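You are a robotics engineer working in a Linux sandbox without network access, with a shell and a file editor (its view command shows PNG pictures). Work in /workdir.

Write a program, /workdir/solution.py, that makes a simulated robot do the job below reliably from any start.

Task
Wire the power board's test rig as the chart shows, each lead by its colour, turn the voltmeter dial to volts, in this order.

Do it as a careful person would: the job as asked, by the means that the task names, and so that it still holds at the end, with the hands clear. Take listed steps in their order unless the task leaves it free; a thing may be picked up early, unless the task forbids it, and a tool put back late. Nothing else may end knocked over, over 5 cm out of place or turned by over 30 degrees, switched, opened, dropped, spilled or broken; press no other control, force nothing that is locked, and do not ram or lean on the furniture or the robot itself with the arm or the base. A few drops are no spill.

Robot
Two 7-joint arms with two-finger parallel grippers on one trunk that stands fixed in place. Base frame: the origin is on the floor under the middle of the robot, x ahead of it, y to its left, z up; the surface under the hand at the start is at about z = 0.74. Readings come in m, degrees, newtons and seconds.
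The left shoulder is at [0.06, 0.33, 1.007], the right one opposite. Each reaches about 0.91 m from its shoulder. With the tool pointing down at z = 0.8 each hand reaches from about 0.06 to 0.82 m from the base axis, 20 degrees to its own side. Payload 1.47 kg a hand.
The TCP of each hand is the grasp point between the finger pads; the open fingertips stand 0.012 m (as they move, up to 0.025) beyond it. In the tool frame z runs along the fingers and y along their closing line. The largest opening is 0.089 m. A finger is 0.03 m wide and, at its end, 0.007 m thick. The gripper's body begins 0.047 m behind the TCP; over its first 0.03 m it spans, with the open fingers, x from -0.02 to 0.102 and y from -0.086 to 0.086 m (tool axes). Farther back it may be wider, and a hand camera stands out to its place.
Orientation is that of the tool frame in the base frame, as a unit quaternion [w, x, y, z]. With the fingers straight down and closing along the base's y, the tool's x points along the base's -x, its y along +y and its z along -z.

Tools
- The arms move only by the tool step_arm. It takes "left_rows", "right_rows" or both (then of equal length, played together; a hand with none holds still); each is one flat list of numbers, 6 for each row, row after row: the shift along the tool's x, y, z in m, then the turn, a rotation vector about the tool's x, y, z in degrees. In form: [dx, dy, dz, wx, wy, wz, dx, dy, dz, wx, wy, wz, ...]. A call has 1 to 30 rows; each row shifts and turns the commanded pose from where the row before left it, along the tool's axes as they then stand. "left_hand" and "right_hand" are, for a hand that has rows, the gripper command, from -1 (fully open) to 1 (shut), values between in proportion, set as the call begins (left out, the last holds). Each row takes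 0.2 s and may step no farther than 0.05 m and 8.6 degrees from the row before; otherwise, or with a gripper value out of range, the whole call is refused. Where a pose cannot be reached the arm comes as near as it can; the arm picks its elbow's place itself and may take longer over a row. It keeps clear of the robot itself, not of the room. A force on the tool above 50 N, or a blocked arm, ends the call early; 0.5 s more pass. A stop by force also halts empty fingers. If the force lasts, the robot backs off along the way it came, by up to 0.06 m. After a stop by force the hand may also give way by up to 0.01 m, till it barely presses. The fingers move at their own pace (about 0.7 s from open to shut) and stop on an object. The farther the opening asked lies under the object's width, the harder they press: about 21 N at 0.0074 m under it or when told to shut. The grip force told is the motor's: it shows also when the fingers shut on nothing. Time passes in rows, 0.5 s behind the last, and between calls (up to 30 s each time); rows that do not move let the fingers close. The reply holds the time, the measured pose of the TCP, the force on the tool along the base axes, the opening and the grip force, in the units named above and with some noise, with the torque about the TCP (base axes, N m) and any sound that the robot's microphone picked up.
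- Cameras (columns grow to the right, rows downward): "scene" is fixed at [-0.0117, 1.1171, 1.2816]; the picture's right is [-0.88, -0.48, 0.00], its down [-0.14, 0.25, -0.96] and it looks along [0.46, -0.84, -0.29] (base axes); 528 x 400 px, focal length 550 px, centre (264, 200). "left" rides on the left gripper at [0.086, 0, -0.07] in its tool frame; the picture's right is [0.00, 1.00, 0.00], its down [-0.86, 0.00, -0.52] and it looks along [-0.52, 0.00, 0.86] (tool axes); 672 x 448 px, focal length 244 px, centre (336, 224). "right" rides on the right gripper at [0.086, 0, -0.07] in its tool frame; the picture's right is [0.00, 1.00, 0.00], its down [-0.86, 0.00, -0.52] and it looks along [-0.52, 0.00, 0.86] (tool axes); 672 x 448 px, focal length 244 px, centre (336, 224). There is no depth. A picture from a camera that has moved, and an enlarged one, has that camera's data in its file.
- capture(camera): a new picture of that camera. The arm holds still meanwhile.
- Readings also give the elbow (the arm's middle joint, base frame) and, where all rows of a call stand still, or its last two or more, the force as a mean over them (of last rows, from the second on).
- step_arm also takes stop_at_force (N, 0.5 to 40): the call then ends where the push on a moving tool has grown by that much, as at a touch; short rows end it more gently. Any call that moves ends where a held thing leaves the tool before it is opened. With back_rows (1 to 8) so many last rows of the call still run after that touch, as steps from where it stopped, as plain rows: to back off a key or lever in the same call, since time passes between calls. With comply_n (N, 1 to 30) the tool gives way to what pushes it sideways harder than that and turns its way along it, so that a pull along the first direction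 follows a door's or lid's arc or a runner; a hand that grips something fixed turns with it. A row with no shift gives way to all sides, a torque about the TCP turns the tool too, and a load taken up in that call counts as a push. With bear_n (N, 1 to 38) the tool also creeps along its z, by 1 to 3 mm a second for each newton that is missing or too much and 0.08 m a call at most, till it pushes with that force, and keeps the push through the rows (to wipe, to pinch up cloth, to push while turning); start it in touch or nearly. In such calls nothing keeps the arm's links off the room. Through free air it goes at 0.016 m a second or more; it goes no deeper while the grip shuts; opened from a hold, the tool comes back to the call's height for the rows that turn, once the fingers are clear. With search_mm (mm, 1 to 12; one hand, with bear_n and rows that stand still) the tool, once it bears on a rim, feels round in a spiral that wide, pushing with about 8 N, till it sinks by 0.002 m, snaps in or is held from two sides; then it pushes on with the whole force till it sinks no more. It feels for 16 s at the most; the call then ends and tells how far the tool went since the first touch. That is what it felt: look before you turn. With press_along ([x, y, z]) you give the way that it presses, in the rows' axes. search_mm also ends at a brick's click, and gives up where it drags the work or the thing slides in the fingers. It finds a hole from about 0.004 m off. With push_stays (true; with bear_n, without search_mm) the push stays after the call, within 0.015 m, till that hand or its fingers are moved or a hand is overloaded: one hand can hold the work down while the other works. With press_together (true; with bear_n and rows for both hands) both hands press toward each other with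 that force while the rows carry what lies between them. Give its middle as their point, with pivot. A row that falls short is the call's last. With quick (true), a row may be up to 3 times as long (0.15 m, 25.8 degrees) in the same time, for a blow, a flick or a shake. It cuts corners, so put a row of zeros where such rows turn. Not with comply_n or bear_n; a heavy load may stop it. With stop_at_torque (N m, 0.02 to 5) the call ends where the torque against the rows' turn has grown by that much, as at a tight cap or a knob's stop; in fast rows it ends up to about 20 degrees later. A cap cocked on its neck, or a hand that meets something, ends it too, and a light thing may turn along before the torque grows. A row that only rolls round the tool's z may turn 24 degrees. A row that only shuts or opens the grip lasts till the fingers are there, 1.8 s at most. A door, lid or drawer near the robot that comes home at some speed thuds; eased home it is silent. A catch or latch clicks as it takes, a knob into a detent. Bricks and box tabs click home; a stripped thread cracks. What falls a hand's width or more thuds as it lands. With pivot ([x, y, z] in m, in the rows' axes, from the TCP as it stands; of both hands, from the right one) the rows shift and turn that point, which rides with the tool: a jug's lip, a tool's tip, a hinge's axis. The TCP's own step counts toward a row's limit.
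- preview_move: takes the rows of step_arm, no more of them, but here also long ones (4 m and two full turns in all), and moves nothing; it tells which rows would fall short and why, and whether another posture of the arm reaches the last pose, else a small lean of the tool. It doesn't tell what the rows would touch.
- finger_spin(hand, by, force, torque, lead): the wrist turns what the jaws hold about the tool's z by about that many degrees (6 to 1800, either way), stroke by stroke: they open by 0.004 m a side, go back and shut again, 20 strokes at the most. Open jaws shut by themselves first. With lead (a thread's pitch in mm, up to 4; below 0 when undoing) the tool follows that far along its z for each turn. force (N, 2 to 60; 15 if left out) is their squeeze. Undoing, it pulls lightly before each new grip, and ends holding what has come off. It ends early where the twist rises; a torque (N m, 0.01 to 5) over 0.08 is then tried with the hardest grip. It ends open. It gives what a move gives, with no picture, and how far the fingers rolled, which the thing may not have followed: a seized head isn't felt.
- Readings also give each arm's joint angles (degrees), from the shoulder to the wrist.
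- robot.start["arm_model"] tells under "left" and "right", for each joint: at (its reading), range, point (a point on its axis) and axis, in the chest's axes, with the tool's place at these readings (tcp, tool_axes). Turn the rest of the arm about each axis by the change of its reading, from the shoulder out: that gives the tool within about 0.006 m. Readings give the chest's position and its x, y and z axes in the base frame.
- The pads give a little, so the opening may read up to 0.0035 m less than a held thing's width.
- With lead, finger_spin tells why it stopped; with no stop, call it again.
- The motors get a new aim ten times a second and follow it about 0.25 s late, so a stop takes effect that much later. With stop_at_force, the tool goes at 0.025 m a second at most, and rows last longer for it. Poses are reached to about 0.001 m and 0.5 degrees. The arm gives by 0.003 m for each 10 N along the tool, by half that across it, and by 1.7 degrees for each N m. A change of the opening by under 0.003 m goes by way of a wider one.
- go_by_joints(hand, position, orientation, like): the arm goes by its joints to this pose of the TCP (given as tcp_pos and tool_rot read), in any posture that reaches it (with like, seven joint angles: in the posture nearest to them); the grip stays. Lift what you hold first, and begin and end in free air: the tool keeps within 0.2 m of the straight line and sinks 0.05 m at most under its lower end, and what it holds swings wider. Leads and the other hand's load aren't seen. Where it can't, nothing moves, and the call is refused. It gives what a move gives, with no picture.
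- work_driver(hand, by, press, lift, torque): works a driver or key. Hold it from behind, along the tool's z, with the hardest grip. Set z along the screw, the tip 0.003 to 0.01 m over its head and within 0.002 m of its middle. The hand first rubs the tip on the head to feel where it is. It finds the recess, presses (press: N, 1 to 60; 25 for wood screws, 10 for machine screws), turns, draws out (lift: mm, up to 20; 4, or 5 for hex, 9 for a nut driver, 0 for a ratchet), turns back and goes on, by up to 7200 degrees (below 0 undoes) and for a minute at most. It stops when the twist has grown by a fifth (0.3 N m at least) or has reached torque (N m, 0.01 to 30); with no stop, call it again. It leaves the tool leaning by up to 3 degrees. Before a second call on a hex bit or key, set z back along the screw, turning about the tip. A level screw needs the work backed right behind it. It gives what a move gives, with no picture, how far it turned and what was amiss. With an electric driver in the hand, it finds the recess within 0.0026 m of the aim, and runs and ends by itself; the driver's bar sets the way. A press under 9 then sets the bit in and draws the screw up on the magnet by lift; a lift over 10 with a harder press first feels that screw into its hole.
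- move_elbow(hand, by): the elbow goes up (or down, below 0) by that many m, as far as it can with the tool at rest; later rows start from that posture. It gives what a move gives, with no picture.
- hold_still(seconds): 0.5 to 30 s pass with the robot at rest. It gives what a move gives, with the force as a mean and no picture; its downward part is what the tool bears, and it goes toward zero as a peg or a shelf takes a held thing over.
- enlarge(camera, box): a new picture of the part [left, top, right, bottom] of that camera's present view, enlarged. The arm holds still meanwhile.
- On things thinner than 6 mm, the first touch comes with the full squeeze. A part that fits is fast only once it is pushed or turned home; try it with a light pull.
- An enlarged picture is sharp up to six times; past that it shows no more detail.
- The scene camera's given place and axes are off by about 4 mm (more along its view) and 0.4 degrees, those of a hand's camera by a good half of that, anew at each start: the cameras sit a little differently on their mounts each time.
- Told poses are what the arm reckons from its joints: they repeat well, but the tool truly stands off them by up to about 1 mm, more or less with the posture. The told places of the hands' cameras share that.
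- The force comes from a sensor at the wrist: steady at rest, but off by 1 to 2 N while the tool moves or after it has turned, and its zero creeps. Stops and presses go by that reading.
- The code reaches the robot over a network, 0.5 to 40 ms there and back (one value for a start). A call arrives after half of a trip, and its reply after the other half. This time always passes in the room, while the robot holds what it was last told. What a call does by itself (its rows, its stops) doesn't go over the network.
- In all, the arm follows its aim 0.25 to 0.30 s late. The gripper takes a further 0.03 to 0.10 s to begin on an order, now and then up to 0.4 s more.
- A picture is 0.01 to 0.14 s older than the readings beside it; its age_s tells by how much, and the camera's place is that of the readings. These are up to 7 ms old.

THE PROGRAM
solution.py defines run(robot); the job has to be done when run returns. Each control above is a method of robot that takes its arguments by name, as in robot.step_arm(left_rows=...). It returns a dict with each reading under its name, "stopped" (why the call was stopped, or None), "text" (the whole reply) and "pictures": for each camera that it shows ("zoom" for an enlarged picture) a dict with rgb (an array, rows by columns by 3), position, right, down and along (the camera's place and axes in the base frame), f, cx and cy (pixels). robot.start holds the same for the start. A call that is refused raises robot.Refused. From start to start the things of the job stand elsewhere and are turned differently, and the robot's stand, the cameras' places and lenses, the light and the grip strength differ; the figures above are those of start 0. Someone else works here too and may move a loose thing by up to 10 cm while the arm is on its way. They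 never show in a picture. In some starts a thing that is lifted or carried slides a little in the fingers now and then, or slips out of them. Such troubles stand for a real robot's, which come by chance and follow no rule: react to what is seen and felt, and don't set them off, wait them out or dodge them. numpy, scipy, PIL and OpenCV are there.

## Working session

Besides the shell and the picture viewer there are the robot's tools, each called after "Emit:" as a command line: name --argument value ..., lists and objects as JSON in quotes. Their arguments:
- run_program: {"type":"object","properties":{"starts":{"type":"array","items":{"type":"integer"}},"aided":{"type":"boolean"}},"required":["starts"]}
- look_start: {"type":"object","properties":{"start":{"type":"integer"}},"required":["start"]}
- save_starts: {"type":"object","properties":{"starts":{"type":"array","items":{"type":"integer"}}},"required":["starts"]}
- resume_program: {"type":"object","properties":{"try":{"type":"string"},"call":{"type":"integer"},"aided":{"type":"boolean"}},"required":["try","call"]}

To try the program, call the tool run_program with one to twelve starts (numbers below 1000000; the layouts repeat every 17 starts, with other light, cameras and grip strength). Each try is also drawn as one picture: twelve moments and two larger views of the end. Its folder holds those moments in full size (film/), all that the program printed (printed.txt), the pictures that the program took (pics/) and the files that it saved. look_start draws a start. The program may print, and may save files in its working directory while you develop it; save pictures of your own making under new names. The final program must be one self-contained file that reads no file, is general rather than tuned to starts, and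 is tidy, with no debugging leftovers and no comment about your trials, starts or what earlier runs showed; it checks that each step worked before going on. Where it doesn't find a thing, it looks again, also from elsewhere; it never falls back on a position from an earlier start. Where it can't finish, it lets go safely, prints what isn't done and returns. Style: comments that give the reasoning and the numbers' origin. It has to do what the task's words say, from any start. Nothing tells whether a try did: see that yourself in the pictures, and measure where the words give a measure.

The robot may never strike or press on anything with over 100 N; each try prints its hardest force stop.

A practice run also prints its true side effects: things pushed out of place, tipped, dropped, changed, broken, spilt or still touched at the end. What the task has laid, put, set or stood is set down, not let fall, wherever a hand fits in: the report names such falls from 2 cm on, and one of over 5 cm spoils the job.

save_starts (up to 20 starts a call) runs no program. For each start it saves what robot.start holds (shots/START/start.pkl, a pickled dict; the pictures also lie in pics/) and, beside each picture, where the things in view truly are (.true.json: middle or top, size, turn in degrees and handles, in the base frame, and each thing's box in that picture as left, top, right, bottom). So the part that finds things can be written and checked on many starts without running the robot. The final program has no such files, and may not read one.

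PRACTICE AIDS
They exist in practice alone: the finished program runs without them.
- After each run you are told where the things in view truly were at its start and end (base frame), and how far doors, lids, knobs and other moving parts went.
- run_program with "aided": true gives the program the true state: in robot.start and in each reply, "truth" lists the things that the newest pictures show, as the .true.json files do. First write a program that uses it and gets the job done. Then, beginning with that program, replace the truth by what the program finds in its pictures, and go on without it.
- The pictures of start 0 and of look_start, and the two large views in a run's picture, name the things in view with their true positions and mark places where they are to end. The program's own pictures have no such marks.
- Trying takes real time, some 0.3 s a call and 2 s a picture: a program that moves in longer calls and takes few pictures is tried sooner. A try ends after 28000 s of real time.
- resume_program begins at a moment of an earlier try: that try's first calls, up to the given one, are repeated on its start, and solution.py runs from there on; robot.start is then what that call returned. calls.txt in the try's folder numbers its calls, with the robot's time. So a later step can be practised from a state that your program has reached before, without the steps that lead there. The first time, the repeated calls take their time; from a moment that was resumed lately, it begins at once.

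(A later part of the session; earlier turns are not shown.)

```bash
cd /workdir; cat src/80_job.py
```

```text
# ---------------------------------------------------------------- the job

def apart(a, b):
    """Between stops (x, y, yaw) of a way; a degree counts as 1 mm."""
    return np.linalg.norm((a - b) * [1, 1, 0.001], axis=-1)


class Job:
    def __init__(self, robot):
        self.body = Body(robot)
        self.entered, self.failures = set(), []
        self.chance, self.table = np.random.default_rng(0), None

    def pair(self, x, y, z, lean=0.0):
        return {hand: (np.array([x, SIDE[hand] * y, z]), tool_axes(0, lean)) for hand in HANDS}

    def find_rig(self):
        """Finds the sockets, makes their row the working frame and reads the words on the boxes."""
        body = self.body
        for x, y, z, lean in ((0.33, 0.16, 1.05, 30), (0.30, 0.26, 1.0, 35), (0.38, 0.14, 1.1, 20)):
            for hand, pose in self.pair(x, y, z, lean).items():
                body.go_by_joints(hand, *pose)
            body.call("step_arm", left_rows=[0.0] * 12, right_rows=[0.0] * 12, left_hand=-1, right_hand=-1)
            shots = [(hand, body.glance(hand)) for hand in HANDS]
            body.calibrate()
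            row = find_socket_row([view.remounted(body.mounts[hand].error) for hand, view in shots])
            if len(row) >= 8:
                break
        else:
            raise Trouble("the rig's sockets weren't found")
        body.origin, body.axes = row_frame(row)
        shots, sharp = [(hand, view.within(body.origin, body.axes)) for hand, view in shots], []
        level, half = np.median(row[:, 2]), np.ptp(row[:, 1]) / 2
        for number, y in enumerate((0.13, half - 0.055, 0.21, half)):
            body.move_both(self.pair(-0.12, y, level + 0.148, 30))
            for hand in HANDS:
                shots.append((hand, body.glance(hand)))
                face = corners([0], SIDE[hand] * y + np.array([-0.16, 0.16]), [level - 0.06, level + 0.065])
                sharp.append((hand, body.enlarge(hand, face)))
            if number and body.calibrate():
                sockets = measure_sockets(shots + sharp, body.mounts, level)
                note("rig", len(row), len(sockets), np.round(row[:, 1], 3))  #DBG
                if len(sockets) >= (len(row) if number < 3 else 2 * len(COLOURS)):
                    break
        else:
            raise Trouble("the sockets couldn't be measured")
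        origin, axes = row_frame(sockets)
        body.origin, body.axes = body.origin + body.axes @ origin, body.axes @ axes
        self.sockets = (sockets - origin) @ axes
        self.level = self.sockets[:, 2].mean()
        self.table = self.level - SOCKET_HEIGHT
        self.legend = Legend([view.remounted(body.mounts[hand].error).within(origin, axes) for hand, view in sharp],
                             self.sockets)
        keep("rig", origin=body.origin, axes=body.axes, sockets=self.sockets, errors={h: m.error for h, m in body.mounts.items()}, sharp=[view.remounted(body.mounts[hand].error).within(origin, axes) for hand, view in sharp])  #DBG

    def read_wiring(self):
        """{colour: its two sockets}, as the chart has it."""
        ends = {}
        chart = corners([CHART_X], [-0.32, 0.32], self.level + np.array([0.05, 0.42]))
        for x, y, rise in ((-0.15, 0.13, 0.39), (-0.2, 0.22, 0.42), (-0.11, 0.16, 0.33)):
            self.body.move_both(self.pair(x, y, self.level + rise, 55))
            for hand in HANDS:
                view = self.body.look(hand, chart)
                keep("chart", view=view)  #DBG
                ends.update(read_chart(view, self.legend))
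                if len(set(ends.values())) == 2 * len(COLOURS):
                    return {colour: (ends[colour, 0], ends[colour, 1]) for colour in COLOURS}
        raise Trouble("the chart couldn't be read")

    def survey(self, number=0):
        """Both hands look down on the table; a higher number looks from elsewhere."""
        y, x = ((0.21, -0.19), (0.3, -0.17), (0.14, -0.22))[number % 3]
        poses, views = self.pair(x, y, self.table + 0.39), []
        self.body.move_both(poses)
        for hand in HANDS:
            self.body.unwind(hand, *poses[hand])
        for hand in HANDS:
            views.append(self.body.look(hand, corners([-0.39, 0.02], SIDE[hand] * np.array([-0.09, y + 0.28]), [self.table])))
        table = TableMap(views, self.table)
        self.wired = {colour: [s for s in sockets if s in self.entered and table.shows_plug(colour, self.sockets[s])]
                      for colour, sockets in self.wiring.items()}
        bench = self.bench(table)
        keep("survey", views=views, table=self.table, leads=bench.leads, wired=self.wired, failures=self.failures)  #DBG
        note("SURVEY", self.wired, [(l.colour, l.found) for l in bench.leads if not all(l.found)], len(bench.leads))  #DBG
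        return bench

    def bench(self, table):
        leads = [find_lead(table, colour, self.wired[colour], self.sockets) for colour in COLOURS]
        shoulders = {hand: self.body.from_base([0.06, SIDE[hand] * 0.33, 1.007])[:2] for hand in HANDS}
        return Bench(table, [lead for lead in leads if lead], self.sockets, self.wiring, shoulders, self.failures)

    def aside(self, hand):
        """Where a hand waits while the other works."""
        return self.body.from_base([0.33, SIDE[hand] * 0.45, 1.1]), tool_axes()

    def nearer_hand(self, point):
        return "left" if (self.body.origin + self.body.axes @ point)[1] > 0 else "right"

    def blame(self, grip, why, weight=0.6):
        """Remember a place where a grip came to nothing, so that the next plan tries something else."""
        note("  FAIL", why)  #DBG
        self.failures.append((grip.lead.colour, grip.place, weight))

    def look_closely(self, bench, grip):
        """The same grip as seen from right above it, where the hand then stays; or None."""
        hand, pose = grip.hand, hand_pose(grip.place, self.table + 0.11, grip.yaw, grip.lean)
        self.body.move_both({hand: (pose[0] + 0.07 * Z, pose[1]), other(hand): self.aside(other(hand))})
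        if not self.body.settle(hand, *pose, opening=0.024):
            return self.blame(grip, "no way to the look")
        square = corners((-0.04, 0.04), (-0.055, 0.055), [0]) @ turn(Z, grip.yaw).T
        view = self.body.look(hand, square + [*grip.place, self.table])
        bench.table.add(view, grip.place)
        bench, grips = self.bench(bench.table), []
        keep("close", view=view, place=grip.place, leads=bench.leads)  #DBG
        for lead in bench.leads:
            for turned in (lead, lead.flipped()) if lead.colour == grip.lead.colour else ():
                nodes = (PLUG_NODES if grip.thickness > 0.01 else range(CABLE + 1, NODES - CABLE - 1))
                nodes = [n for n in nodes if np.linalg.norm(at_nodes(turned.chain, n) - grip.place) < 0.018]
                if grip.thickness < 0.01 or turned.found[0] and turned.homes[0] is None:
                    grips += bench.grips(turned, nodes, [hand], grip.lean)
        grips = [each for each in grips if abs(each.yaw - grip.yaw) < 45 and each.risk < 0.6]
        return min(grips, key=lambda each: each.risk) if grips else self.blame(grip, "not there or not free")

    def lower_to_table(self, hand, grip, place, yaw):
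        """Down till the fingertips touch; returns the pinch's height then, or None if they are caught early."""
        # With a lean the fingertips' rear edge is the lower one.
        expected = self.table + 0.006 + FINGER_HALF_WIDTH * np.sin(np.radians(grip.lean))
        near, axes = hand_pose(place, expected + 0.006, yaw, grip.lean)
        if not self.body.settle(hand, near, axes, step=0.005, stop_at_force=4):
            return None
        self.body.shift(hand, -0.011 * Z, step=0.001, stop_at_force=2.5)
        position, axes = self.body.pose(hand)
        height = (position + PINCH * axes[:, 2])[2]
        note("  touch", round((height - expected) * 1000, 1))  #DBG
        return height if height < expected + 0.0028 else None       # a cable under a finger is 4 mm

    def take(self, grip):
        """Grip the lead; returns the pinch's height as it lay, or None with the hand empty."""
        body, hand = self.body, grip.hand
        body.move(hand, *hand_pose(grip.place, self.table + 0.06, grip.yaw, grip.lean), opening=grip.opening, step=0.02)
        height = self.lower_to_table(hand, grip, grip.place, grip.yaw)
        if height is None:
            return self.blame(grip, "landed on something")
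        body.shift(hand, 0.0005 * Z)
        body.set_fingers(hand, 0.0)
        if not self.holds(grip):
            body.set_fingers(hand, grip.opening)
            return self.blame(grip, "empty or too much", 0.3)
        return height

    def holds(self, grip):
        """The pads give, so a 4 mm cable reads 3 mm and a plug 12; a second cable adds 3 or more."""
        return -0.0022 < self.body.opening(grip.hand) - grip.thickness < 0.0015

    def carry(self, grip, way, height):
        """Lift and go this way, but no farther than the lead follows freely; returns whether it got there."""
        for _ in range(3):
            start = self.stand(grip.hand)
            route = [hand_pose(stop[:2], height, stop[2], grip.lean) for stop in (start, *way)]
            # A hooked lead doubles the pull, and 10 N draw a plug. The sensor may be 2 N off in motion.
            if self.body.follow({grip.hand: route}, step=0.02, stop_at_force=3.5):
                return self.holds(grip)
            if not self.holds(grip) or apart(self.stand(grip.hand), start) < 0.01:
                break
            way = way[apart(way, self.stand(grip.hand)).argmin():]
        return False

    def pinch(self, hand):
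        position, axes = self.body.pose(hand)
        return position + PINCH * axes[:, 2]

    def stand(self, hand):
        """The hand's (x, y, yaw), as ways give it."""
        return np.r_[self.pinch(hand)[:2], wound(hand, yaw_of(-self.body.pose(hand)[1][:, 0]))]

    def retreat(self, grip, way, height, count):
        """Back by so many stops of the way that the hand has come."""
        way = np.vstack([[*grip.place, grip.yaw], way])
        back = way[:max(apart(way, self.stand(grip.hand)).argmin(), 1)][::-1]
        if self.body.opening(grip.hand) > 0.001:
            self.carry(grip, back[:count], height)

    def set_down(self, grip):
        if self.body.opening(grip.hand) > 0.001:
            stand = self.stand(grip.hand)
            self.lower_to_table(grip.hand, grip, stand[:2], stand[2])
        self.body.set_fingers(grip.hand, 0.02)

    def rise(self, hand):
        """Up and back from the bulb. Just over the leads the fingers open wider, so that no plug sticks between them."""
        body = self.body
        if body.pose(hand)[0][2] < self.table + 0.08:
            body.shift(hand, [-0.006, 0, 0.016], step=0.008, stop_at_force=8)
            body.shift(hand, [-0.012, 0, 0.04], step=0.008, stop_at_force=8, opening=0.032)
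        position = body.pose(hand)[0]
        if position[2] < self.table + 0.2:
            body.move(hand, [position[0] - 0.015, position[1], self.table + 0.21])

    def push_home(self, grip, socket, height):
        """From before the socket till the plug snaps in; returns whether it is fast."""
        body, hand = self.body, grip.hand

        def pose(gap):
            return hand_pose(grip.before(self.sockets[socket], gap), height, 0.0, LEAN)

        if not body.settle(hand, *pose(0.007), step=0.005, stop_at_force=6) or not self.holds(grip):
            return False
        body.heard = ""
        # The 15 mm pin slides in with up to 6 N, so more is the rim; its last 5 mm take 10 N.
        if body.move(hand, *pose(-0.008), step=0.002, stop_at_force=9):
            body.move(hand, *pose(-0.026), step=0.001, stop_at_force=18)
        for width in (5, 8):
            if "snap" not in body.heard and self.holds(grip):
                body.move(hand, still=1, bear_n=14, search_mm=width, press_along=(body.pose(hand)[1].T @ X).tolist())
        note("  depth", np.round((pose(-0.015)[0] - body.pose(hand)[0]) * 1000, 1), "snap" in body.heard)  #DBG
        return "snap" in body.heard

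    def plug_in(self, bench, grip, socket):
        grip = self.look_closely(bench, grip)
        if grip is None:
            return False
        way = grip.way_to_socket(self.sockets[socket])
        ends = [(grip.place, 0.006, grip.yaw), (way[4, :2], CARRY_LIFT, way[4, 2]),
                (grip.before(self.sockets[socket], -0.02), SOCKET_HEIGHT, 0.0)]
        if not self.body.in_reach(grip.hand, [hand_pose(p, self.table + z, yaw, LEAN) for p, z, yaw in ends]):
            return self.blame(grip, "out of reach")
        height = self.take(grip)
        if height is None:
            return False
        # The plug's axis lay 6 mm over the table, wherever the hand was then.
        fast = self.carry(grip, way, height + CARRY_LIFT) and self.push_home(grip, socket, height + SOCKET_HEIGHT - 0.006)
        position = self.pinch(grip.hand)
        if position[0] > grip.before(self.sockets[socket], 0.0)[0]:
            self.entered.add(socket)
        if fast:
            self.body.set_fingers(grip.hand, 0.02)
            return True
        self.blame(grip, "not plugged in", 0.3)
        if position[0] > way[-1, 0] and self.body.opening(grip.hand) > 0.001:
            self.body.shift(grip.hand, (way[-1, 0] - position[0]) * X, step=0.003, stop_at_force=25)
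        self.retreat(grip, way, height + CARRY_LIFT, len(way))      # to where it lay, which was free
        self.set_down(grip)
        return False

    def press_home(self, socket):
        """Grip a wired plug again and push it to its stop; returns whether it is there.

        Only friction holds the plugs, so moving one lead may have eased another's plug out a little."""
        body, y = self.body, self.sockets[socket, 1]
        hand = self.nearer_hand(self.sockets[socket])
        place = np.array([0.015 - PLUG_NODES[0] * LINK - 0.001, y])
        above = hand_pose(place - [0.03, 0], self.level + 0.06, 0.0, LEAN)
        if body.pose(hand)[0][2] > self.table + 0.2:
            self.rise(other(hand))
            body.move_both({hand: (above[0] + 0.1 * Z, above[1]), other(hand): self.aside(other(hand))})
        for _ in range(3):
            body.move(hand, *above, opening=0.022)
            body.move(hand, *hand_pose(place - [0.007, 0], self.level + 0.014, 0.0, LEAN), step=0.01, stop_at_force=5)
            travel = None
            if body.settle(hand, *hand_pose(place, self.level + 0.001, 0.0, LEAN), step=0.004, stop_at_force=5):
                body.set_fingers(hand, 0.0)
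                if body.opening(hand) > 0.009:
                    body.shift(hand, 0.016 * X, step=0.001, stop_at_force=16)
                    travel = self.pinch(hand)[0] - place[0]
                else:
                    self.entered.discard(socket)    # what showed there lies on the table
                body.set_fingers(hand, 0.02)
            note("  pressed", socket, travel and round(travel * 1000, 1))  #DBG
            body.move(hand, *above, step=0.01, stop_at_force=8)
            if travel is not None and travel < 0.004:    # after a longer way the fingers may have met the box first
                return True
            if socket not in self.entered:
                break
        return False

    def shift_lead(self, bench, planned, way):
        grip = self.look_closely(bench, planned)
        if grip is None:
            return False
        way = grip.way_to(way[-1, :2] + grip.place - planned.place, way[-1, 2] + grip.yaw - planned.yaw, 5)
        if not self.body.in_reach(grip.hand, [hand_pose(stop[:2], self.table + 0.006, stop[2], 0.0)
                                              for stop in (np.r_[grip.place, grip.yaw], way[2], way[-1])]):
            return self.blame(grip, "out of reach", 0.3)
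        height = self.take(grip)
        if height is None:
            return False
        arrived = self.carry(grip, way, height + SHIFT_LIFT)
        if not arrived:
            self.retreat(grip, way, height + SHIFT_LIFT, 1)      # a taut cable would spring from the fingers
        self.set_down(grip)
        return arrived or self.blame(grip, "shift cut short", 0.2)

    def wire(self):
        """Plug after plug, each chosen from a new look at the table, till the look shows all of them in."""
        self.wiring, idle, unpressed = self.read_wiring(), 0, None
        for _ in range(60):     # ten plugs, each with several tries and helping moves
            bench = self.survey(idle)
            worked = False
            if all(len(sockets) == 2 for sockets in self.wired.values()):
                if unpressed == []:
                    return
                unpressed = [socket for socket in unpressed or sorted(sum(self.wired.values(), []))
                             if not self.press_home(socket)]
                worked = not unpressed
            elif any(None in lead.homes for lead in bench.leads):
                unpressed = None
                grip, socket = bench.next_plug()
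                note("WIRE", grip.lead.colour, socket, grip.hand, np.round(grip.place, 3), round(grip.yaw), round(grip.risk, 2))  #DBG
                if grip.risk < 0.5:
                    worked = self.plug_in(bench, grip, socket)
                    keep("wire", lead=grip.lead, socket=socket, worked=worked)  #DBG
                elif shift := bench.next_shift(grip.lead, socket, self.chance):
                    note("SHIFT", shift[0].lead.colour, shift[0].node, shift[0].hand, np.round(shift[0].place * 1000), round(shift[0].yaw), np.round(shift[1][-1] * [1000, 1000, 1]))  #DBG
                    worked = self.shift_lead(bench, *shift)
                    keep("shift", lead=shift[0].lead, node=shift[0].node, place=shift[0].place, yaw=shift[0].yaw, way=shift[1], foreseen=bench.foreseen, worked=worked)  #DBG
                else:
                    self.blame(grip, "nothing frees it")
            for hand in HANDS:
                self.rise(hand)
            idle = 0 if worked else idle + 1
            fade = 0.5 if worked else 0.9
            self.failures = [(colour, place, weight * fade) for colour, place, weight in self.failures]
        raise Trouble("not wired: " + self.unwired() if self.unwired() else "a plug can't be pressed home")

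    def look_at_dial(self, hand, guess):
        for aside, back in ((0.05, 0.01), (0.08, 0.04)):
            views = []
            for side in (1, -1):
                self.body.move(hand, guess + [-back, side * aside, 0.135], tool_axes(), still=1)
                views.append(self.body.look(hand, guess + corners([-0.05, 0.05], [-0.09, 0.09], [-0.01])))
            keep("dial", views=views, guess=guess)  #DBG
            dial = measure_dial(views, guess)
            if dial is not None:
                return dial
        raise Trouble("the dial wasn't made out")

    def turn_dial(self):
        """Turn the dial by its bar till the pointer stands at VOLTS, as a look afterwards shows."""
        body, meter = self.body, self.legend.title_likeness(Word.typeset("METER")).argmax()
        guess = self.sockets[self.legend.box == meter].mean(0) + [0.04, 0, 0.078]
        hand = self.nearer_hand(guess)
        body.move_both({hand: (guess + [-0.05, 0, 0.2], tool_axes()), other(hand): self.aside(other(hand))})
        for tries_left in range(4, -1, -1):
            centre, pointer, volts = self.look_at_dial(hand, guess)
            note("DIAL", np.round(centre, 4), round(pointer, 1), round(volts, 1))  #DBG
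            if abs(wrap(volts - pointer)) < 7:
                return
            if not tries_left:
                raise Trouble("the dial doesn't stay at VOLTS")
            # The bar is the same from both ends: take it from the one that leaves the wrist room.
            yaw = wound(hand, wrap(2 * pointer) / 2)
            yaws = np.linspace(yaw, yaw + wrap(volts - pointer), 7)
            # Tipped back by 10 degrees, about the rig's y, the hand clears the display behind the dial.
            route = [(centre - 0.003 * Z - 0.017 * axes[:, 2], axes) for axes in (turn(Y, -10) @ tool_axes(y) for y in yaws)]
            (position, axes), back = route[0], -0.03 * route[0][1][:, 2]
            body.move(hand, position + 3 * back, axes, opening=0.026)
            if body.settle(hand, position + back, axes, step=0.02) and body.move(hand, position, step=0.005, stop_at_force=5):
                body.set_fingers(hand, 0.007)       # 5 mm under the bar's width: a light grip
                if body.opening(hand) > 0.009:
                    body.follow({hand: route[1:]}, still=1, stop_at_force=15)
                body.set_fingers(hand, 0.018)
            body.shift(hand, 3 * back, step=0.01, stop_at_force=10)


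    def check_wiring(self):
        """The last look; it also leaves both hands well clear of the rig."""
        for number in range(3):
            self.survey(number)
            if not self.unwired():
                return
        raise Trouble("not in any more: " + self.unwired())

    def unwired(self):
        return ", ".join(colour for colour in COLOURS if len(self.wired[colour]) < 2)

    def let_go(self):
        """A hand that is still down sets down what it may hold, opens and rises."""
        for hand in HANDS:
            if self.table is not None and self.body.pose(hand)[0][2] < self.table + 0.2:
                if 0.001 < self.body.opening(hand) < 0.014:
                    self.body.shift(hand, (self.table - self.pinch(hand)[2]) * Z, step=0.002, stop_at_force=3)
                self.body.set_fingers(hand, 0.02)
                self.rise(hand)


def run(robot):
    if robot.start["time"] > 5: r = dict(robot.step_arm(left_rows=[0] * 30, right_rows=[0] * 30, left_hand=-1, right_hand=-1)); r["pictures"] = {h: robot.capture(camera=h)["pictures"][h] for h in HANDS}; robot.start = r  #DBG
    job = Job(robot)
    steps = [("finding the rig", job.find_rig), ("wiring the leads", job.wire),
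             ("turning the dial to volts", job.turn_dial), ("checking the wiring", job.check_wiring)]
    for number, (_, step) in enumerate(steps):
        try:
            step()
        except (Trouble, robot.Refused) as trouble:
            with contextlib.suppress(robot.Refused):
                job.let_go()
            print(f"Not done: {', '.join(name for name, _ in steps[number:])} ({trouble}).")
            return
    print("All five leads are wired as the chart shows, and the dial is at VOLTS.")
```

```bash
cd /workdir; cat src/50_leads.py
```

```text
# ---------------------------------------------------------------- the leads on the table
# A lead is a chain of nodes from pin tip to pin tip: 15 mm of pin, 30 of body (12 mm thick) and
# 10 of sleeve at each end, and 0.42 m of 4 mm cable between.

LINK, NODES = 0.01, 54
BODY, CABLE = 3, 6      # the nodes at the body's middle and where the bare cable begins
RADII = np.r_[0.002, 0.004, 0.006, 0.006, 0.006, 0.004, [0.002] * (NODES - 12), 0.004, 0.006, 0.006, 0.006, 0.004, 0.002]
STRIDE = 0.005          # of tracing
BARE, UNSEEN = -1, -2   # labels of the map beside the indices of COLOURS
MAP_CORNER, MAP_PIXEL, MAP_SIZE = np.array([0.0, 0.65]), 0.001, (1300, 480)
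MAP_PLACES = MAP_CORNER - np.moveaxis(np.indices(MAP_SIZE[::-1]), 0, -1) * MAP_PIXEL


def map_pixels(points):
    """(row, column) of table points."""
    return (MAP_CORNER - points) / MAP_PIXEL


def sample(image, points, order=1):
    return ndimage.map_coordinates(image, np.moveaxis(map_pixels(points), -1, 0), order=order, mode="nearest")


def resampled(line, count):
    run = np.r_[0, np.cumsum(np.linalg.norm(np.diff(line, axis=0), axis=1))]
    return np.column_stack([np.interp(np.linspace(0, run[-1], count), run, axis) for axis in line.T])


def at_nodes(values, nodes):
    """Values along a chain (last but one axis), also between its nodes."""
    whole = np.clip(np.floor(nodes).astype(int), 0, NODES - 2)
    part = np.asarray(nodes - whole)[..., None]
    return values[..., whole, :] * (1 - part) + values[..., whole + 1, :] * part


def meets(points, others, within=0.007):
    """Which of these points lie on the others; along two lines that cross, they are never 7 mm apart."""
    return cKDTree(others[:, :2]).query(points, distance_upper_bound=within)[0] < within


class TableMap:
    """The table from above: its edges, and for each view which lead shows at each pixel."""

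    def __init__(self, views, height):
        self.height, self.level = height, height + 0.004      # between a cable's middle and a plug's
        self.near, self.right, self.left = self.find_edges(views)
        self.views, self.greys, self.layers = [], [], []
        for view in views:
            self.add(view)

    def flatten(self, view):
        return view.flatten(np.r_[MAP_CORNER, self.level], -Y * MAP_PIXEL, -X * MAP_PIXEL, MAP_SIZE)

    def beyond_edges(self, points):
        """How far points are beyond the near, the right and the left edge."""
        return np.stack([self.near - points[..., 0], self.right - points[..., 1], points[..., 1] - self.left], -1)

    def inside(self, points, margin):
        return (self.beyond_edges(points).max(-1) < -margin) & (points[..., 0] < -0.003)

    def find_edges(self, views):
        """The table ends where its colour, taken from before the sockets, gives out."""
        middle = np.abs(MAP_PLACES - [-0.14, 0.0]) < [0.11, 0.3]
        alike, seen = np.zeros((2, *MAP_SIZE[::-1]), bool)
        for flat, covered in map(self.flatten, views):
            ratio = (flat + 1) / np.median(flat[covered & middle.all(-1)], 0)
            light = ratio.mean(2)
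            alike |= covered & (np.ptp(ratio, axis=2) < 0.3 * light) & (light > 0.6) & (light < 1.6)
            seen |= covered

        def last(axis, start, step):
            within = seen & middle[..., axis]
            share = (alike & within).sum(axis) / (within.sum(axis) + 1e-9)
            off = np.convolve(share[start::step] < 0.75, np.ones(15), "valid") == 15    # wider than any plug
            return start + step * (off.argmax() if off.any() else len(off))

        row, column = np.round(map_pixels(np.array([-0.2, 0.0]))).astype(int)
        right, left = (MAP_CORNER[1] - last(0, column + 300 * step, step) * MAP_PIXEL for step in (1, -1))
        return MAP_CORNER[0] - last(1, row, 1) * MAP_PIXEL, right, left

    def add(self, view, round_about=None):
        """Of a close view only 0.055 m round its aim is taken: farther out the hand's own fingers show."""
        flat, seen = self.flatten(view)
        seen &= self.inside(MAP_PLACES, 0.002)
        if round_about is not None:
            seen &= np.linalg.norm(MAP_PLACES - round_about, axis=2) < 0.055
        if not seen.any():
            return
        grey = np.median(flat[seen], 0)
        light = np.where(seen, (flat / grey).mean(2), 1.0)
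        # The table's own shading: a median over 60 mm passes over cables and plugs.
        shade = cv2.medianBlur(np.clip(light[::2, ::2] * 128, 1, 255).astype(np.uint8), 31) / np.float32(128)
        ratio = flat / (grey * cv2.resize(shade, MAP_SIZE)[..., None])
        labels = colour_of(ratio, 0.6).astype(np.int8)      # black has 0.4 of the table's brightness
        # A black plug's 6 mm top facet may shine as bright as the table; its flanks stay dark.
        disc = cv2.getStructuringElement(cv2.MORPH_ELLIPSE, (9, 9))
        labels[(cv2.morphologyEx(ratio.max(2), cv2.MORPH_OPEN, disc) < 0.55) & (labels == BARE)] = COLOURS.index("black")
        for index in range(len(COLOURS)):
            # Specks, scratches and the shadow along a cable are thinner than a cable.
            mine = (labels == index).astype(np.uint8)
            labels[mine > cv2.morphologyEx(mine, cv2.MORPH_OPEN, cv2.getStructuringElement(cv2.MORPH_CROSS, (3, 3)))] = BARE
        labels[~ndimage.binary_erosion(seen)] = UNSEEN
        self.views.append(view)
        self.greys.append(grey)
        self.layers.append(labels)

    def shows_plug(self, colour, socket):
        """Whether a plug of this colour stands out from the socket."""
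        view, grey = min(zip(self.views, self.greys), key=lambda each: abs(each[0].position[1] - socket[1]))
        pixels = view.project(socket + corners(np.arange(-0.03, -0.011, 0.003), (-0.003, 0, 0.003), [0.003]))
        seen = cv2.remap(view.rgb, pixels[None].astype(np.float32), None, cv2.INTER_LINEAR)
        return np.mean(colour_of(seen / grey, 0.75) == COLOURS.index(colour)) > 0.4


class Sheet:
    """What shows of one lead, each pixel from the view that is nearest to it.

    A raised cable shows at different places in different views and would vanish in their seam, so within
    0.13 m of the lead's wired sockets, where it is raised, the view nearest to the socket goes first."""

    def __init__(self, table, colour, wired):
        self.table, stands_for = table, MAP_PLACES.copy()
        if len(wired):
            apart = np.linalg.norm(MAP_PLACES[..., None, :] - wired[:, :2] + [0.04, 0], axis=3)
            stands_for[..., 1] = np.where(apart.min(2) < 0.13, wired[apart.argmin(2), 1], MAP_PLACES[..., 1])
        self.eyes = np.array([view.position for view in table.views])
        # Height counts threefold, which puts a close view before all others.
        self.source = np.argmin([np.linalg.norm(stands_for - eye[:2], axis=2) + 3 * eye[2] + 9 * (labels == UNSEEN)
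                                 for eye, labels in zip(self.eyes, table.layers)], 0)
        labels = np.choose(self.source, table.layers)
        self.own = labels == COLOURS.index(colour)
        # 1 on this lead, 0 on the bare table, a half where it may be hidden.
        self.evidence = cv2.GaussianBlur(np.where(self.own, 1, 0.5 * (labels != BARE)).astype(np.float32), (0, 0), 0.9)

    def at_height(self, points, heights):
        """Where things that show at these places of the map are, if they are so high over the table."""
        eyes = self.eyes[sample(self.source, points, 0)]
        share = (self.table.height + heights - self.table.level) / (eyes[:, 2] - self.table.level)
        return points + share[:, None] * (eyes[:, :2] - points)


def plug_pattern():
    """Points round a plug's body (along, across) with weights: above 0 for its colour, below for none."""
    parts = [(np.arange(-14, 15, 2), (-5, -2.5, 0, 2.5, 5), 1.0), (np.arange(-12, 13, 3), (-8.5, 8.5), -0.45),
             ((19, 21), (-5, -3.5, 3.5, 5), -0.2), ((34, 37, 40), (-1.5, 0, 1.5), -0.15),
             ((-20, -23, -26), (-6, 6), -0.15), (np.arange(-35, -16, 3), (-1, 0, 1), 0.4)]
    points = [list(itertools.product(along, across)) for along, across, _ in parts]
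    weights = np.concatenate([np.full(len(p), part[2] / len(p)) for p, part in zip(points, parts)])
    return np.vstack(points) / 1000, weights, len(points[0])


def find_plugs(sheet, wired):
    """The loose plugs beside those in the sockets wired, as (middle of the body, yaw of the pin, whether sure)."""
    own, evidence, (pattern, weights, in_body) = sheet.own.astype(np.float32), sheet.evidence.copy(), plug_pattern()
    raised = sheet.at_height(MAP_PLACES[sheet.own], SOCKET_HEIGHT)
    for socket in wired:
        own[sheet.own] *= (np.abs(raised - socket[:2]) > [0.04, 0.009]).any(1)

    def spots(poses):
        along = heading(poses[:, 2])[:, None]
        return poses[:, None, :2] + pattern[:, :1] * along + pattern[:, 1:] * along[..., ::-1] * [-1, 1]

    def best_of(poses):
        return poses[(sample(evidence, spots(poses)) @ weights).argmax()]

    plugs = []
    while len(plugs) + len(wired) < 2 and own.any():
        thickness = cv2.GaussianBlur(own, (0, 0), 4.0)[::2, ::2]      # 0.85 on a plug, 0.4 on a cable
        thick = MAP_PLACES[::2, ::2][thickness >= min(0.5, thickness.max())][:1500]
        pose = best_of(np.array([(*point, yaw) for point in thick for yaw in range(-180, 180, 10)]))
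        for shift, angle in ((0.001, 3.0), (0.0003, 1.0)):
            pose = best_of(pose + np.array(list(itertools.product(range(-3, 4), repeat=3))) * [shift, shift, angle])
        body = spots(pose[None])[0, :in_body]
        sure = sample(evidence, body).mean() > 0.72 and sample(own, body).mean() > 0.5
        # Its flanks show at the height of its axis; its front, seen from behind, at that of its top.
        axis, top = sheet.at_height(np.tile(pose[:2], (2, 1)), np.array([0.006, 0.012]))
        if sure or len(plugs) + len(wired) == 0:      # a doubtful one at least gives a place to trace the cable from
            plugs.append((axis + min(0.0, (top - axis) @ heading(pose[2])) * heading(pose[2]), wrap(pose[2]), sure))
        if not sure:
            break
        # What this plug explains is no evidence for the next, and no evidence against one that touches it.
        taken = (np.abs(local(MAP_PLACES, pose[:2], pose[2])) < [0.019, 0.0065]).all(-1)
        own[taken], evidence[taken] = 0.0, 0.2
    return plugs


def follow_cable(gain, start, yaw, steps):
    """A beam search along a cable, stride by stride; yields the paths, their last yaws and their scores."""
    bends = np.array([-26, -16, -8, -3, 0, 3, 8, 16, 26])
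    paths, yaws, scores = np.array([[start]]), np.array([yaw]), np.zeros(1)
    for step in range(steps):
        parent = np.repeat(np.arange(len(paths)), len(bends))
        yaws = (yaws[:, None] + bends).ravel()
        tips = paths[parent, -1] + STRIDE * heading(yaws)
        scores = (scores[:, None] - (bends / 60) ** 2).ravel() + sample(gain, tips)
        order = np.argsort(-scores)
        cells = np.round(np.column_stack([tips / 0.004, wrap(yaws) / 25])).astype(int) @ [10 ** 6, 10 ** 3, 1]
        best = order[np.sort(np.unique(cells[order], return_index=True)[1])[:300]]
        paths = np.concatenate([paths[parent[best]], tips[best, None]], 1)
        yaws, scores = yaws[best], scores[best]
        if step > 8:    # running along its own track explains nothing new
            scores -= 0.35 * (np.abs(paths[:, :-7] - paths[:, -1:]).max(2).min(1) < 0.003)
        yield paths, yaws, scores


def trace_cable(evidence, starts):
    """The likeliest way of a cable from the (place, yaw) of one or both of its ends."""
    gain = np.minimum(cv2.GaussianBlur(evidence, (0, 0), 1.2), 0.85) - 0.55
    if len(starts) == 1:
        paths, _, scores = max(follow_cable(gain, *starts[0], 92), key=lambda beam: beam[2].max())
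        return paths[scores.argmax()]
    # From both ends to a meeting near the middle, which also bridges a loop that hangs over the edge.
    best, best_score = None, -np.inf
    halves = (list(follow_cable(gain, *start, 46))[35:] for start in starts)
    for (a, yaws_a, scores_a), (b, yaws_b, scores_b) in zip(*halves):
        gap = np.linalg.norm(a[:, None, -1] - b[None, :, -1], axis=2)
        scores = scores_a[:, None] + scores_b - 150 * gap - (wrap(yaws_a[:, None] - yaws_b - 180) / 90) ** 2
        i, j = np.unravel_index(scores.argmax(), scores.shape)
        if scores[i, j] > best_score:
            best, best_score = np.vstack([a[i, :-1], b[j, -2::-1]]), scores[i, j]
    return best


def hanging(nodes):
    """Height over the table of the nodes that follow a plug in its socket: the cable is down after 0.11 m."""
    return 0.002 + 0.04 * (1 + np.cos(np.pi * np.clip((nodes - CABLE + 0.5) * LINK / 0.11, 0, 1))) / 2


@dataclass
class Lead:
    colour: str
    chain: np.ndarray
    homes: tuple     # for each end the socket that it is in, or None
    found: tuple     # for each end whether its plug was made out
    shows: np.ndarray    # for each node the least evidence along its 10 mm

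    def flipped(self):
        return Lead(self.colour, self.chain[::-1], self.homes[::-1], self.found[::-1], self.shows[::-1])

    def under(self, other):
        """The nodes where this lead's colour breaks off at the other one; pins and wired plugs don't count."""
        broken = (self.shows < 0.7) & (self.heights() < 0.035)      # a clear cable has 0.8, a crossed one 0.5
        return np.flatnonzero((broken & meets(self.chain, other.chain, 0.013))[2:-2]) + 2

    def heights(self):
        nodes = np.arange(NODES)
        return np.max([RADII] + [hanging(n) for n, home in zip((nodes, nodes[::-1]), self.homes) if home is not None], 0)


def run_on(cable, table):
    """A cable that was traced from one end, run on to its whole length: straight on, or out over the edge."""
    beyond = table.beyond_edges(cable[-1])
    way = np.array([[-1, 0], [0, -1], [0, 1]])[beyond.argmax()] if beyond.max() > -0.025 else unit(cable[-1] - cable[-6])
    steps = round((NODES - 1 - CABLE - BODY) * LINK / STRIDE)
    return np.vstack([cable, cable[-1] + STRIDE * np.arange(1, steps)[:, None] * way])[:steps + 1]


def find_lead(table, colour, homes, sockets):
    """The lead of this colour, of which the sockets in homes already hold plugs; or None."""
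    wired = sockets[list(homes)]
    sheet = Sheet(table, colour, wired)
    own = MAP_PLACES[sheet.own]
    if len(own) < 200:      # 50 mm of cable
        return None
    ends = [(socket[:2] - [0.015, 0], 0.0, True) for socket in wired] + find_plugs(sheet, wired)
    homes = (*homes, None, None)[:2]
    shown = []      # where each end's cable shows in the map: a raised one seems nearer to the boxes
    for (middle, yaw, _), home in zip(ends, homes):
        sleeve = middle - 0.028 * heading(yaw)
        if home is not None:
            sleeve = own[np.linalg.norm(sheet.at_height(own, SOCKET_HEIGHT) - sleeve, axis=1).argmin()]
        shown.append((sleeve, yaw + 180))
    cable = trace_cable(sheet.evidence, shown)
    if len(cable) < 8:
        return None
    if len(ends) < 2:
        cable = run_on(cable, table)
        ends.append((cable[-1], yaw_of(cable[-1] - cable[-6]), False))
        cable = cable[:-6]
    plugs = [middle + LINK * (BODY - np.arange(CABLE))[:, None] * heading(yaw) for middle, yaw, _ in ends]
    chain = np.vstack([plugs[0], resampled(cable, NODES - 2 * CABLE), plugs[1][::-1]])
    shows = sample(sheet.evidence, at_nodes(chain, np.arange(NODES)[:, None] + np.linspace(-0.5, 0.5, 11))).min(1)
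    lead = Lead(colour, chain, homes, tuple(sure for *_, sure in ends), shows)
    chain[CABLE:-CABLE] = sheet.at_height(chain[CABLE:-CABLE], lead.heights()[CABLE:-CABLE])
    return lead
```

```bash
cd /workdir; ls runs | tail -30; cat dev/sum.py dev/t23.py dev/seq.py dev/resume.py dev/sub.py; cat dev/lib.py
```

```text
009_start16
009_start3
009_start4
009_start7
009_start8
009_start9
010_start1
010_start12
010_start16
011_start0
012_start17
012_start19
012_start20
012_start21
012_start22
012_start23
012_start24
012_start25
013_start0
014_start22
015_start22
016_start26
016_start27
016_start28
016_start29
016_start30
016_start31
016_start32
016_start33
017_start9
import sys,re,glob
for pat in sys.argv[1:]:
  for d in sorted(glob.glob(f'/workdir/runs/{pat}')):
    out=[];cur=None;wired=None
    for l in open(d+'/log.txt'):
        l=l.rstrip()
        if l.startswith('keep') and 'survey' in l: k=l.split()[1][:4]
        if l.startswith('SURVEY'):
            n=sum(len(x.split(',')) for x in re.findall(r"\[([\d, ]+)\]",l.split('}')[0])); out.append(f'{k} n{n}'+(' '+l.split('}')[1].strip() if l.split('}')[1].strip()!='[] 5' else ''))
        elif l.startswith('WIRE'):
            m=re.match(r'WIRE (\w+) (\d+) (\w).*\[(.*)\] (\S+) (\S+)',l); out[-1]+=f' {m[1][:3]}{m[2]}{m[3]} y{m[5]} r{m[6]}'
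        elif l.startswith('SHIFT'): out[-1]+=' S:'+re.sub(r'\s+',' ',l[6:])
        elif l.startswith(('  FAIL','  touch','  depth','  pressed')): out[-1]+=' '+re.sub(r'\s+',' ',l[2:]).replace('touch ','t').replace('depth ','').replace('True','').replace('pressed ','p')
        elif l.startswith('preview'): out[-1]+=' PREVIEW'
        elif l.startswith(('DIAL','rig')): out.append(re.sub(r'\[.*','',l) if l.startswith('rig') else l)
        elif 'went since' in l: out[-1]+=' search'
        elif 'heard' in l and 'snap' not in l and 'click' not in l and out: out[-1]+=' '+re.search(r'heard: \S+',l)[0]
    print('==',d.split('/')[-1]); print('\n'.join(out)); print(open(d+'/printed.txt').read()[-600:])
# plan on kept surveys: t23.py run:k ...
exec(open('dev/lib.py').read())
WIR=dict(red=(2,0),yellow=(1,5),green=(8,10),blue=(3,6),black=(9,11))
for a in sys.argv[1:]:
    run,k=a.split(':'); K=kept(f'{run}/k{int(k):03d}_survey'); R=kept(f'{run}/k*_rig'); t0=time.process_time(); t=TableMap(K['views'],K['table'])
    leads=[find_lead(t,c,K['wired'][c],R['sockets']) for c in COLOURS]
    sh={h:((np.array([0.06,SIDE[h]*.33,1.007])-R['origin'])@R['axes'])[:2] for h in HANDS}
    b=Bench(t,[l for l in leads if l],R['sockets'],WIR,sh,K['failures']); print('==',a,[(l.colour,o.colour,l.under(o).tolist()) for l in b.leads for o in b.others(l) if len(l.under(o))])
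    t1=time.process_time(); g,s=b.next_plug(); t2=time.process_time()
    if g.risk>=.5:
        x=b.next_shift(g.lead,s,np.random.default_rng(0)); print('  SHIFT',x and (x[0].lead.colour,x[0].node,x[0].place.round(3),x[1][-1].round(3),b.foreseen[3].round(3)))
    print('  time',round(t1-t0,1),round(t2-t1,1),round(time.process_time()-t2,1))
# seq.py run first last : surveys with traced chains (thin), the op and what was foreseen (dashed)
exec(open('dev/lib.py').read())
run,a,b=sys.argv[1],int(sys.argv[2]),int(sys.argv[3]); sc=float(sys.argv[4]) if len(sys.argv)>4 else .5
fs=sorted(glob.glob(f'runs/{run}/k*.pkl')); R=kept(f'{run}/k*_rig'); ims=[]
def flatmap(views,h):
    out=None
    for v in views:
        f,seen=v.flatten(np.r_[0.03,0.65,h+.004],-Y*.001,-X*.001,(1300,420)); f=f/np.median(f[seen],0)*150
        if out is None: out=f*seen[...,None]
        else: m=seen.copy(); m[:,:650]=False; out[m]=f[m]
    return np.clip(out,0,255).astype(np.uint8).copy()
px=lambda p:np.round((np.array([0.03,.65])-p)[...,::-1]*1000*8).astype(np.int32)
for i,f in enumerate(fs):
    n=int(f.split('/')[-1][1:4])
    if not(a<=n<=b and 'survey' in f): continue
    K=_un(load(f)); im=flatmap(K['views'],K['table'])
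    for l in K['leads']: cv2.polylines(im,[px(l.chain)],False,(255,255,255),1,cv2.LINE_AA,3)
    for g in fs[i+1:i+3]:
        if 'survey' in g: break
        O=_un(load(g))
        if 'shift' in g:
            for p in O['foreseen']: cv2.circle(im,tuple(map(int,px(p))),20,(255,0,255),-1,cv2.LINE_AA,3)
            cv2.arrowedLine(im,tuple(map(int,px(O['place']))),tuple(map(int,px(O['way'][-1,:2]))),(0,255,255),2,cv2.LINE_AA,3)
        if 'wire' in g: cv2.arrowedLine(im,tuple(map(int,px(O['lead'].chain[3]))),tuple(map(int,px(R['sockets'][O['socket'],:2]))),(0,255,255),2,cv2.LINE_AA,3,.05)
    im=cv2.resize(im[:,200:1150],None,fx=sc,fy=sc,interpolation=cv2.INTER_AREA); cv2.putText(im,str(n),(3,im.shape[0]-5),0,.6,(255,255,0),2); ims.append(im)
c=3 if sc<=.5 else 2 if sc<=.75 else 1
while len(ims)%c: ims.append(ims[0]*0)
show(np.vstack([np.hstack(ims[i:i+c]) for i in range(0,len(ims),c)]))
# resume.py run : build solution.py with the rig of that run injected (practice only)
import os; os.system('sh dev/build.sh')
exec(open('dev/lib.py').read())
R=kept(sys.argv[1]+'/k*_rig'); A=lambda v:f'np.array({np.asarray(v).tolist()})'
open('solution.py','a').write(f'''
def _rig(self):
    b=self.body; b.calibrate()
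    b.mounts["left"].error={A(R['errors']['left'])}; b.mounts["right"].error={A(R['errors']['right'])}
    b.origin={A(R['origin'])}; b.axes={A(R['axes'])}; self.sockets={A(R['sockets'])}
    self.level=self.sockets[:,2].mean(); self.table=self.level-SOCKET_HEIGHT; self.entered={{0,1,2,3,5,6,8,9,10,11}}
Job.find_rig=_rig
Job.read_wiring=lambda self: dict(red=(2,0),yellow=(1,5),green=(8,10),blue=(3,6),black=(9,11))
Job.turn_dial=lambda self: None
''')
def sub(p, *pairs):
    s=open(p).read()
    for a,b in zip(pairs[::2],pairs[1::2]):
        assert s.count(a)==1,(p,a,s.count(a))
        s=s.replace(a,b)
    open(p,'w').write(s)
import sys,pickle,time,re,glob,json
from PIL import Image
def load(f): return pickle.load(open(f,'rb'))
for _f in sorted(glob.glob('/workdir/src/*.py')): exec(compile(open(_f).read(),_f,'exec'))
S7=[0,2,3,5,6,8,10,11,13,15]
def toolview(pic,h):
    a=np.array([[0,1,0],[-.8560,0,-.5170],[-.5170,0,.8560]])
    v=View.of(pic); return View(v.rgb,np.array([0.086,0.0003,-0.0704] if h=='l' else [0.0854,0.0004,-0.0696]),Rotation.from_matrix(a).as_matrix(),v.lens)
def cal7(s,h): return Mount([toolview(load(f'runs/007_start{s}/{n}{h}.pkl')[0],h) for n in 'ABCK'])
def show(a,f='/tmp/a.png'): Image.fromarray(np.clip(a,0,255).astype(np.uint8)).save(f)
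OFFS=np.array([.661,.609,.526,.480,.434,.352,.306,.260,.214,.168,.076,.024,-.028])
def dial_of(s): return np.array([t for t in json.load(open(f'/workdir/shots/{s%17}/pics/000_scene.true.json'))['things']+json.load(open(f'/workdir/shots/{s%17}/pics/000_right.true.json'))['things'] if 'dial' in t['name']][0]['centre'])
PAL=np.array([[230,40,40],[240,210,0],[30,170,60],[50,100,230],[0,0,0],[90,90,90],[225,225,225]],np.uint8)
def draw(table,leads,extra=(),scale=1):
    im=PAL[table.labels].copy(); im=(im*0.5+112).astype(np.uint8)
    im=cv2.resize(im,None,fx=scale,fy=scale,interpolation=cv2.INTER_NEAREST)
    def px(p): return np.round(((map_pixels(p)[...,::-1]+.5)*scale-.5)*8).astype(np.int32)
    for l in list(leads)+list(extra):
        if l is None: continue
        c=tuple(int(x) for x in PAL[COLOURS.index(l.colour)]*0.8)
        cv2.polylines(im,[px(l.chain)],False,c,1,cv2.LINE_AA,3)
        for k in (0,-1): cv2.circle(im,tuple(int(x) for x in px(l.chain[k])),20,(255,0,255) if l.found[k] else (0,255,255),-1,cv2.LINE_AA,3)
    return im
SOCK=np.array([[0,f-.3165,0.782] for f in OFFS])
def _un(v):
    if isinstance(v,dict): return View(*v['VIEW']) if 'VIEW' in v else Lead(*(tuple(v['LEAD'])+(np.ones(NODES),))[:5]) if 'LEAD' in v else {k:_un(x) for k,x in v.items()}
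    if isinstance(v,(list,tuple)): return type(v)(_un(x) for x in v)
    return v
def kept(pat,i=0): return _un(load(sorted(glob.glob('/workdir/runs/'+pat+'.pkl'))[i]))
def note(*a): print(*a)
def keep(*a,**k): pass
```

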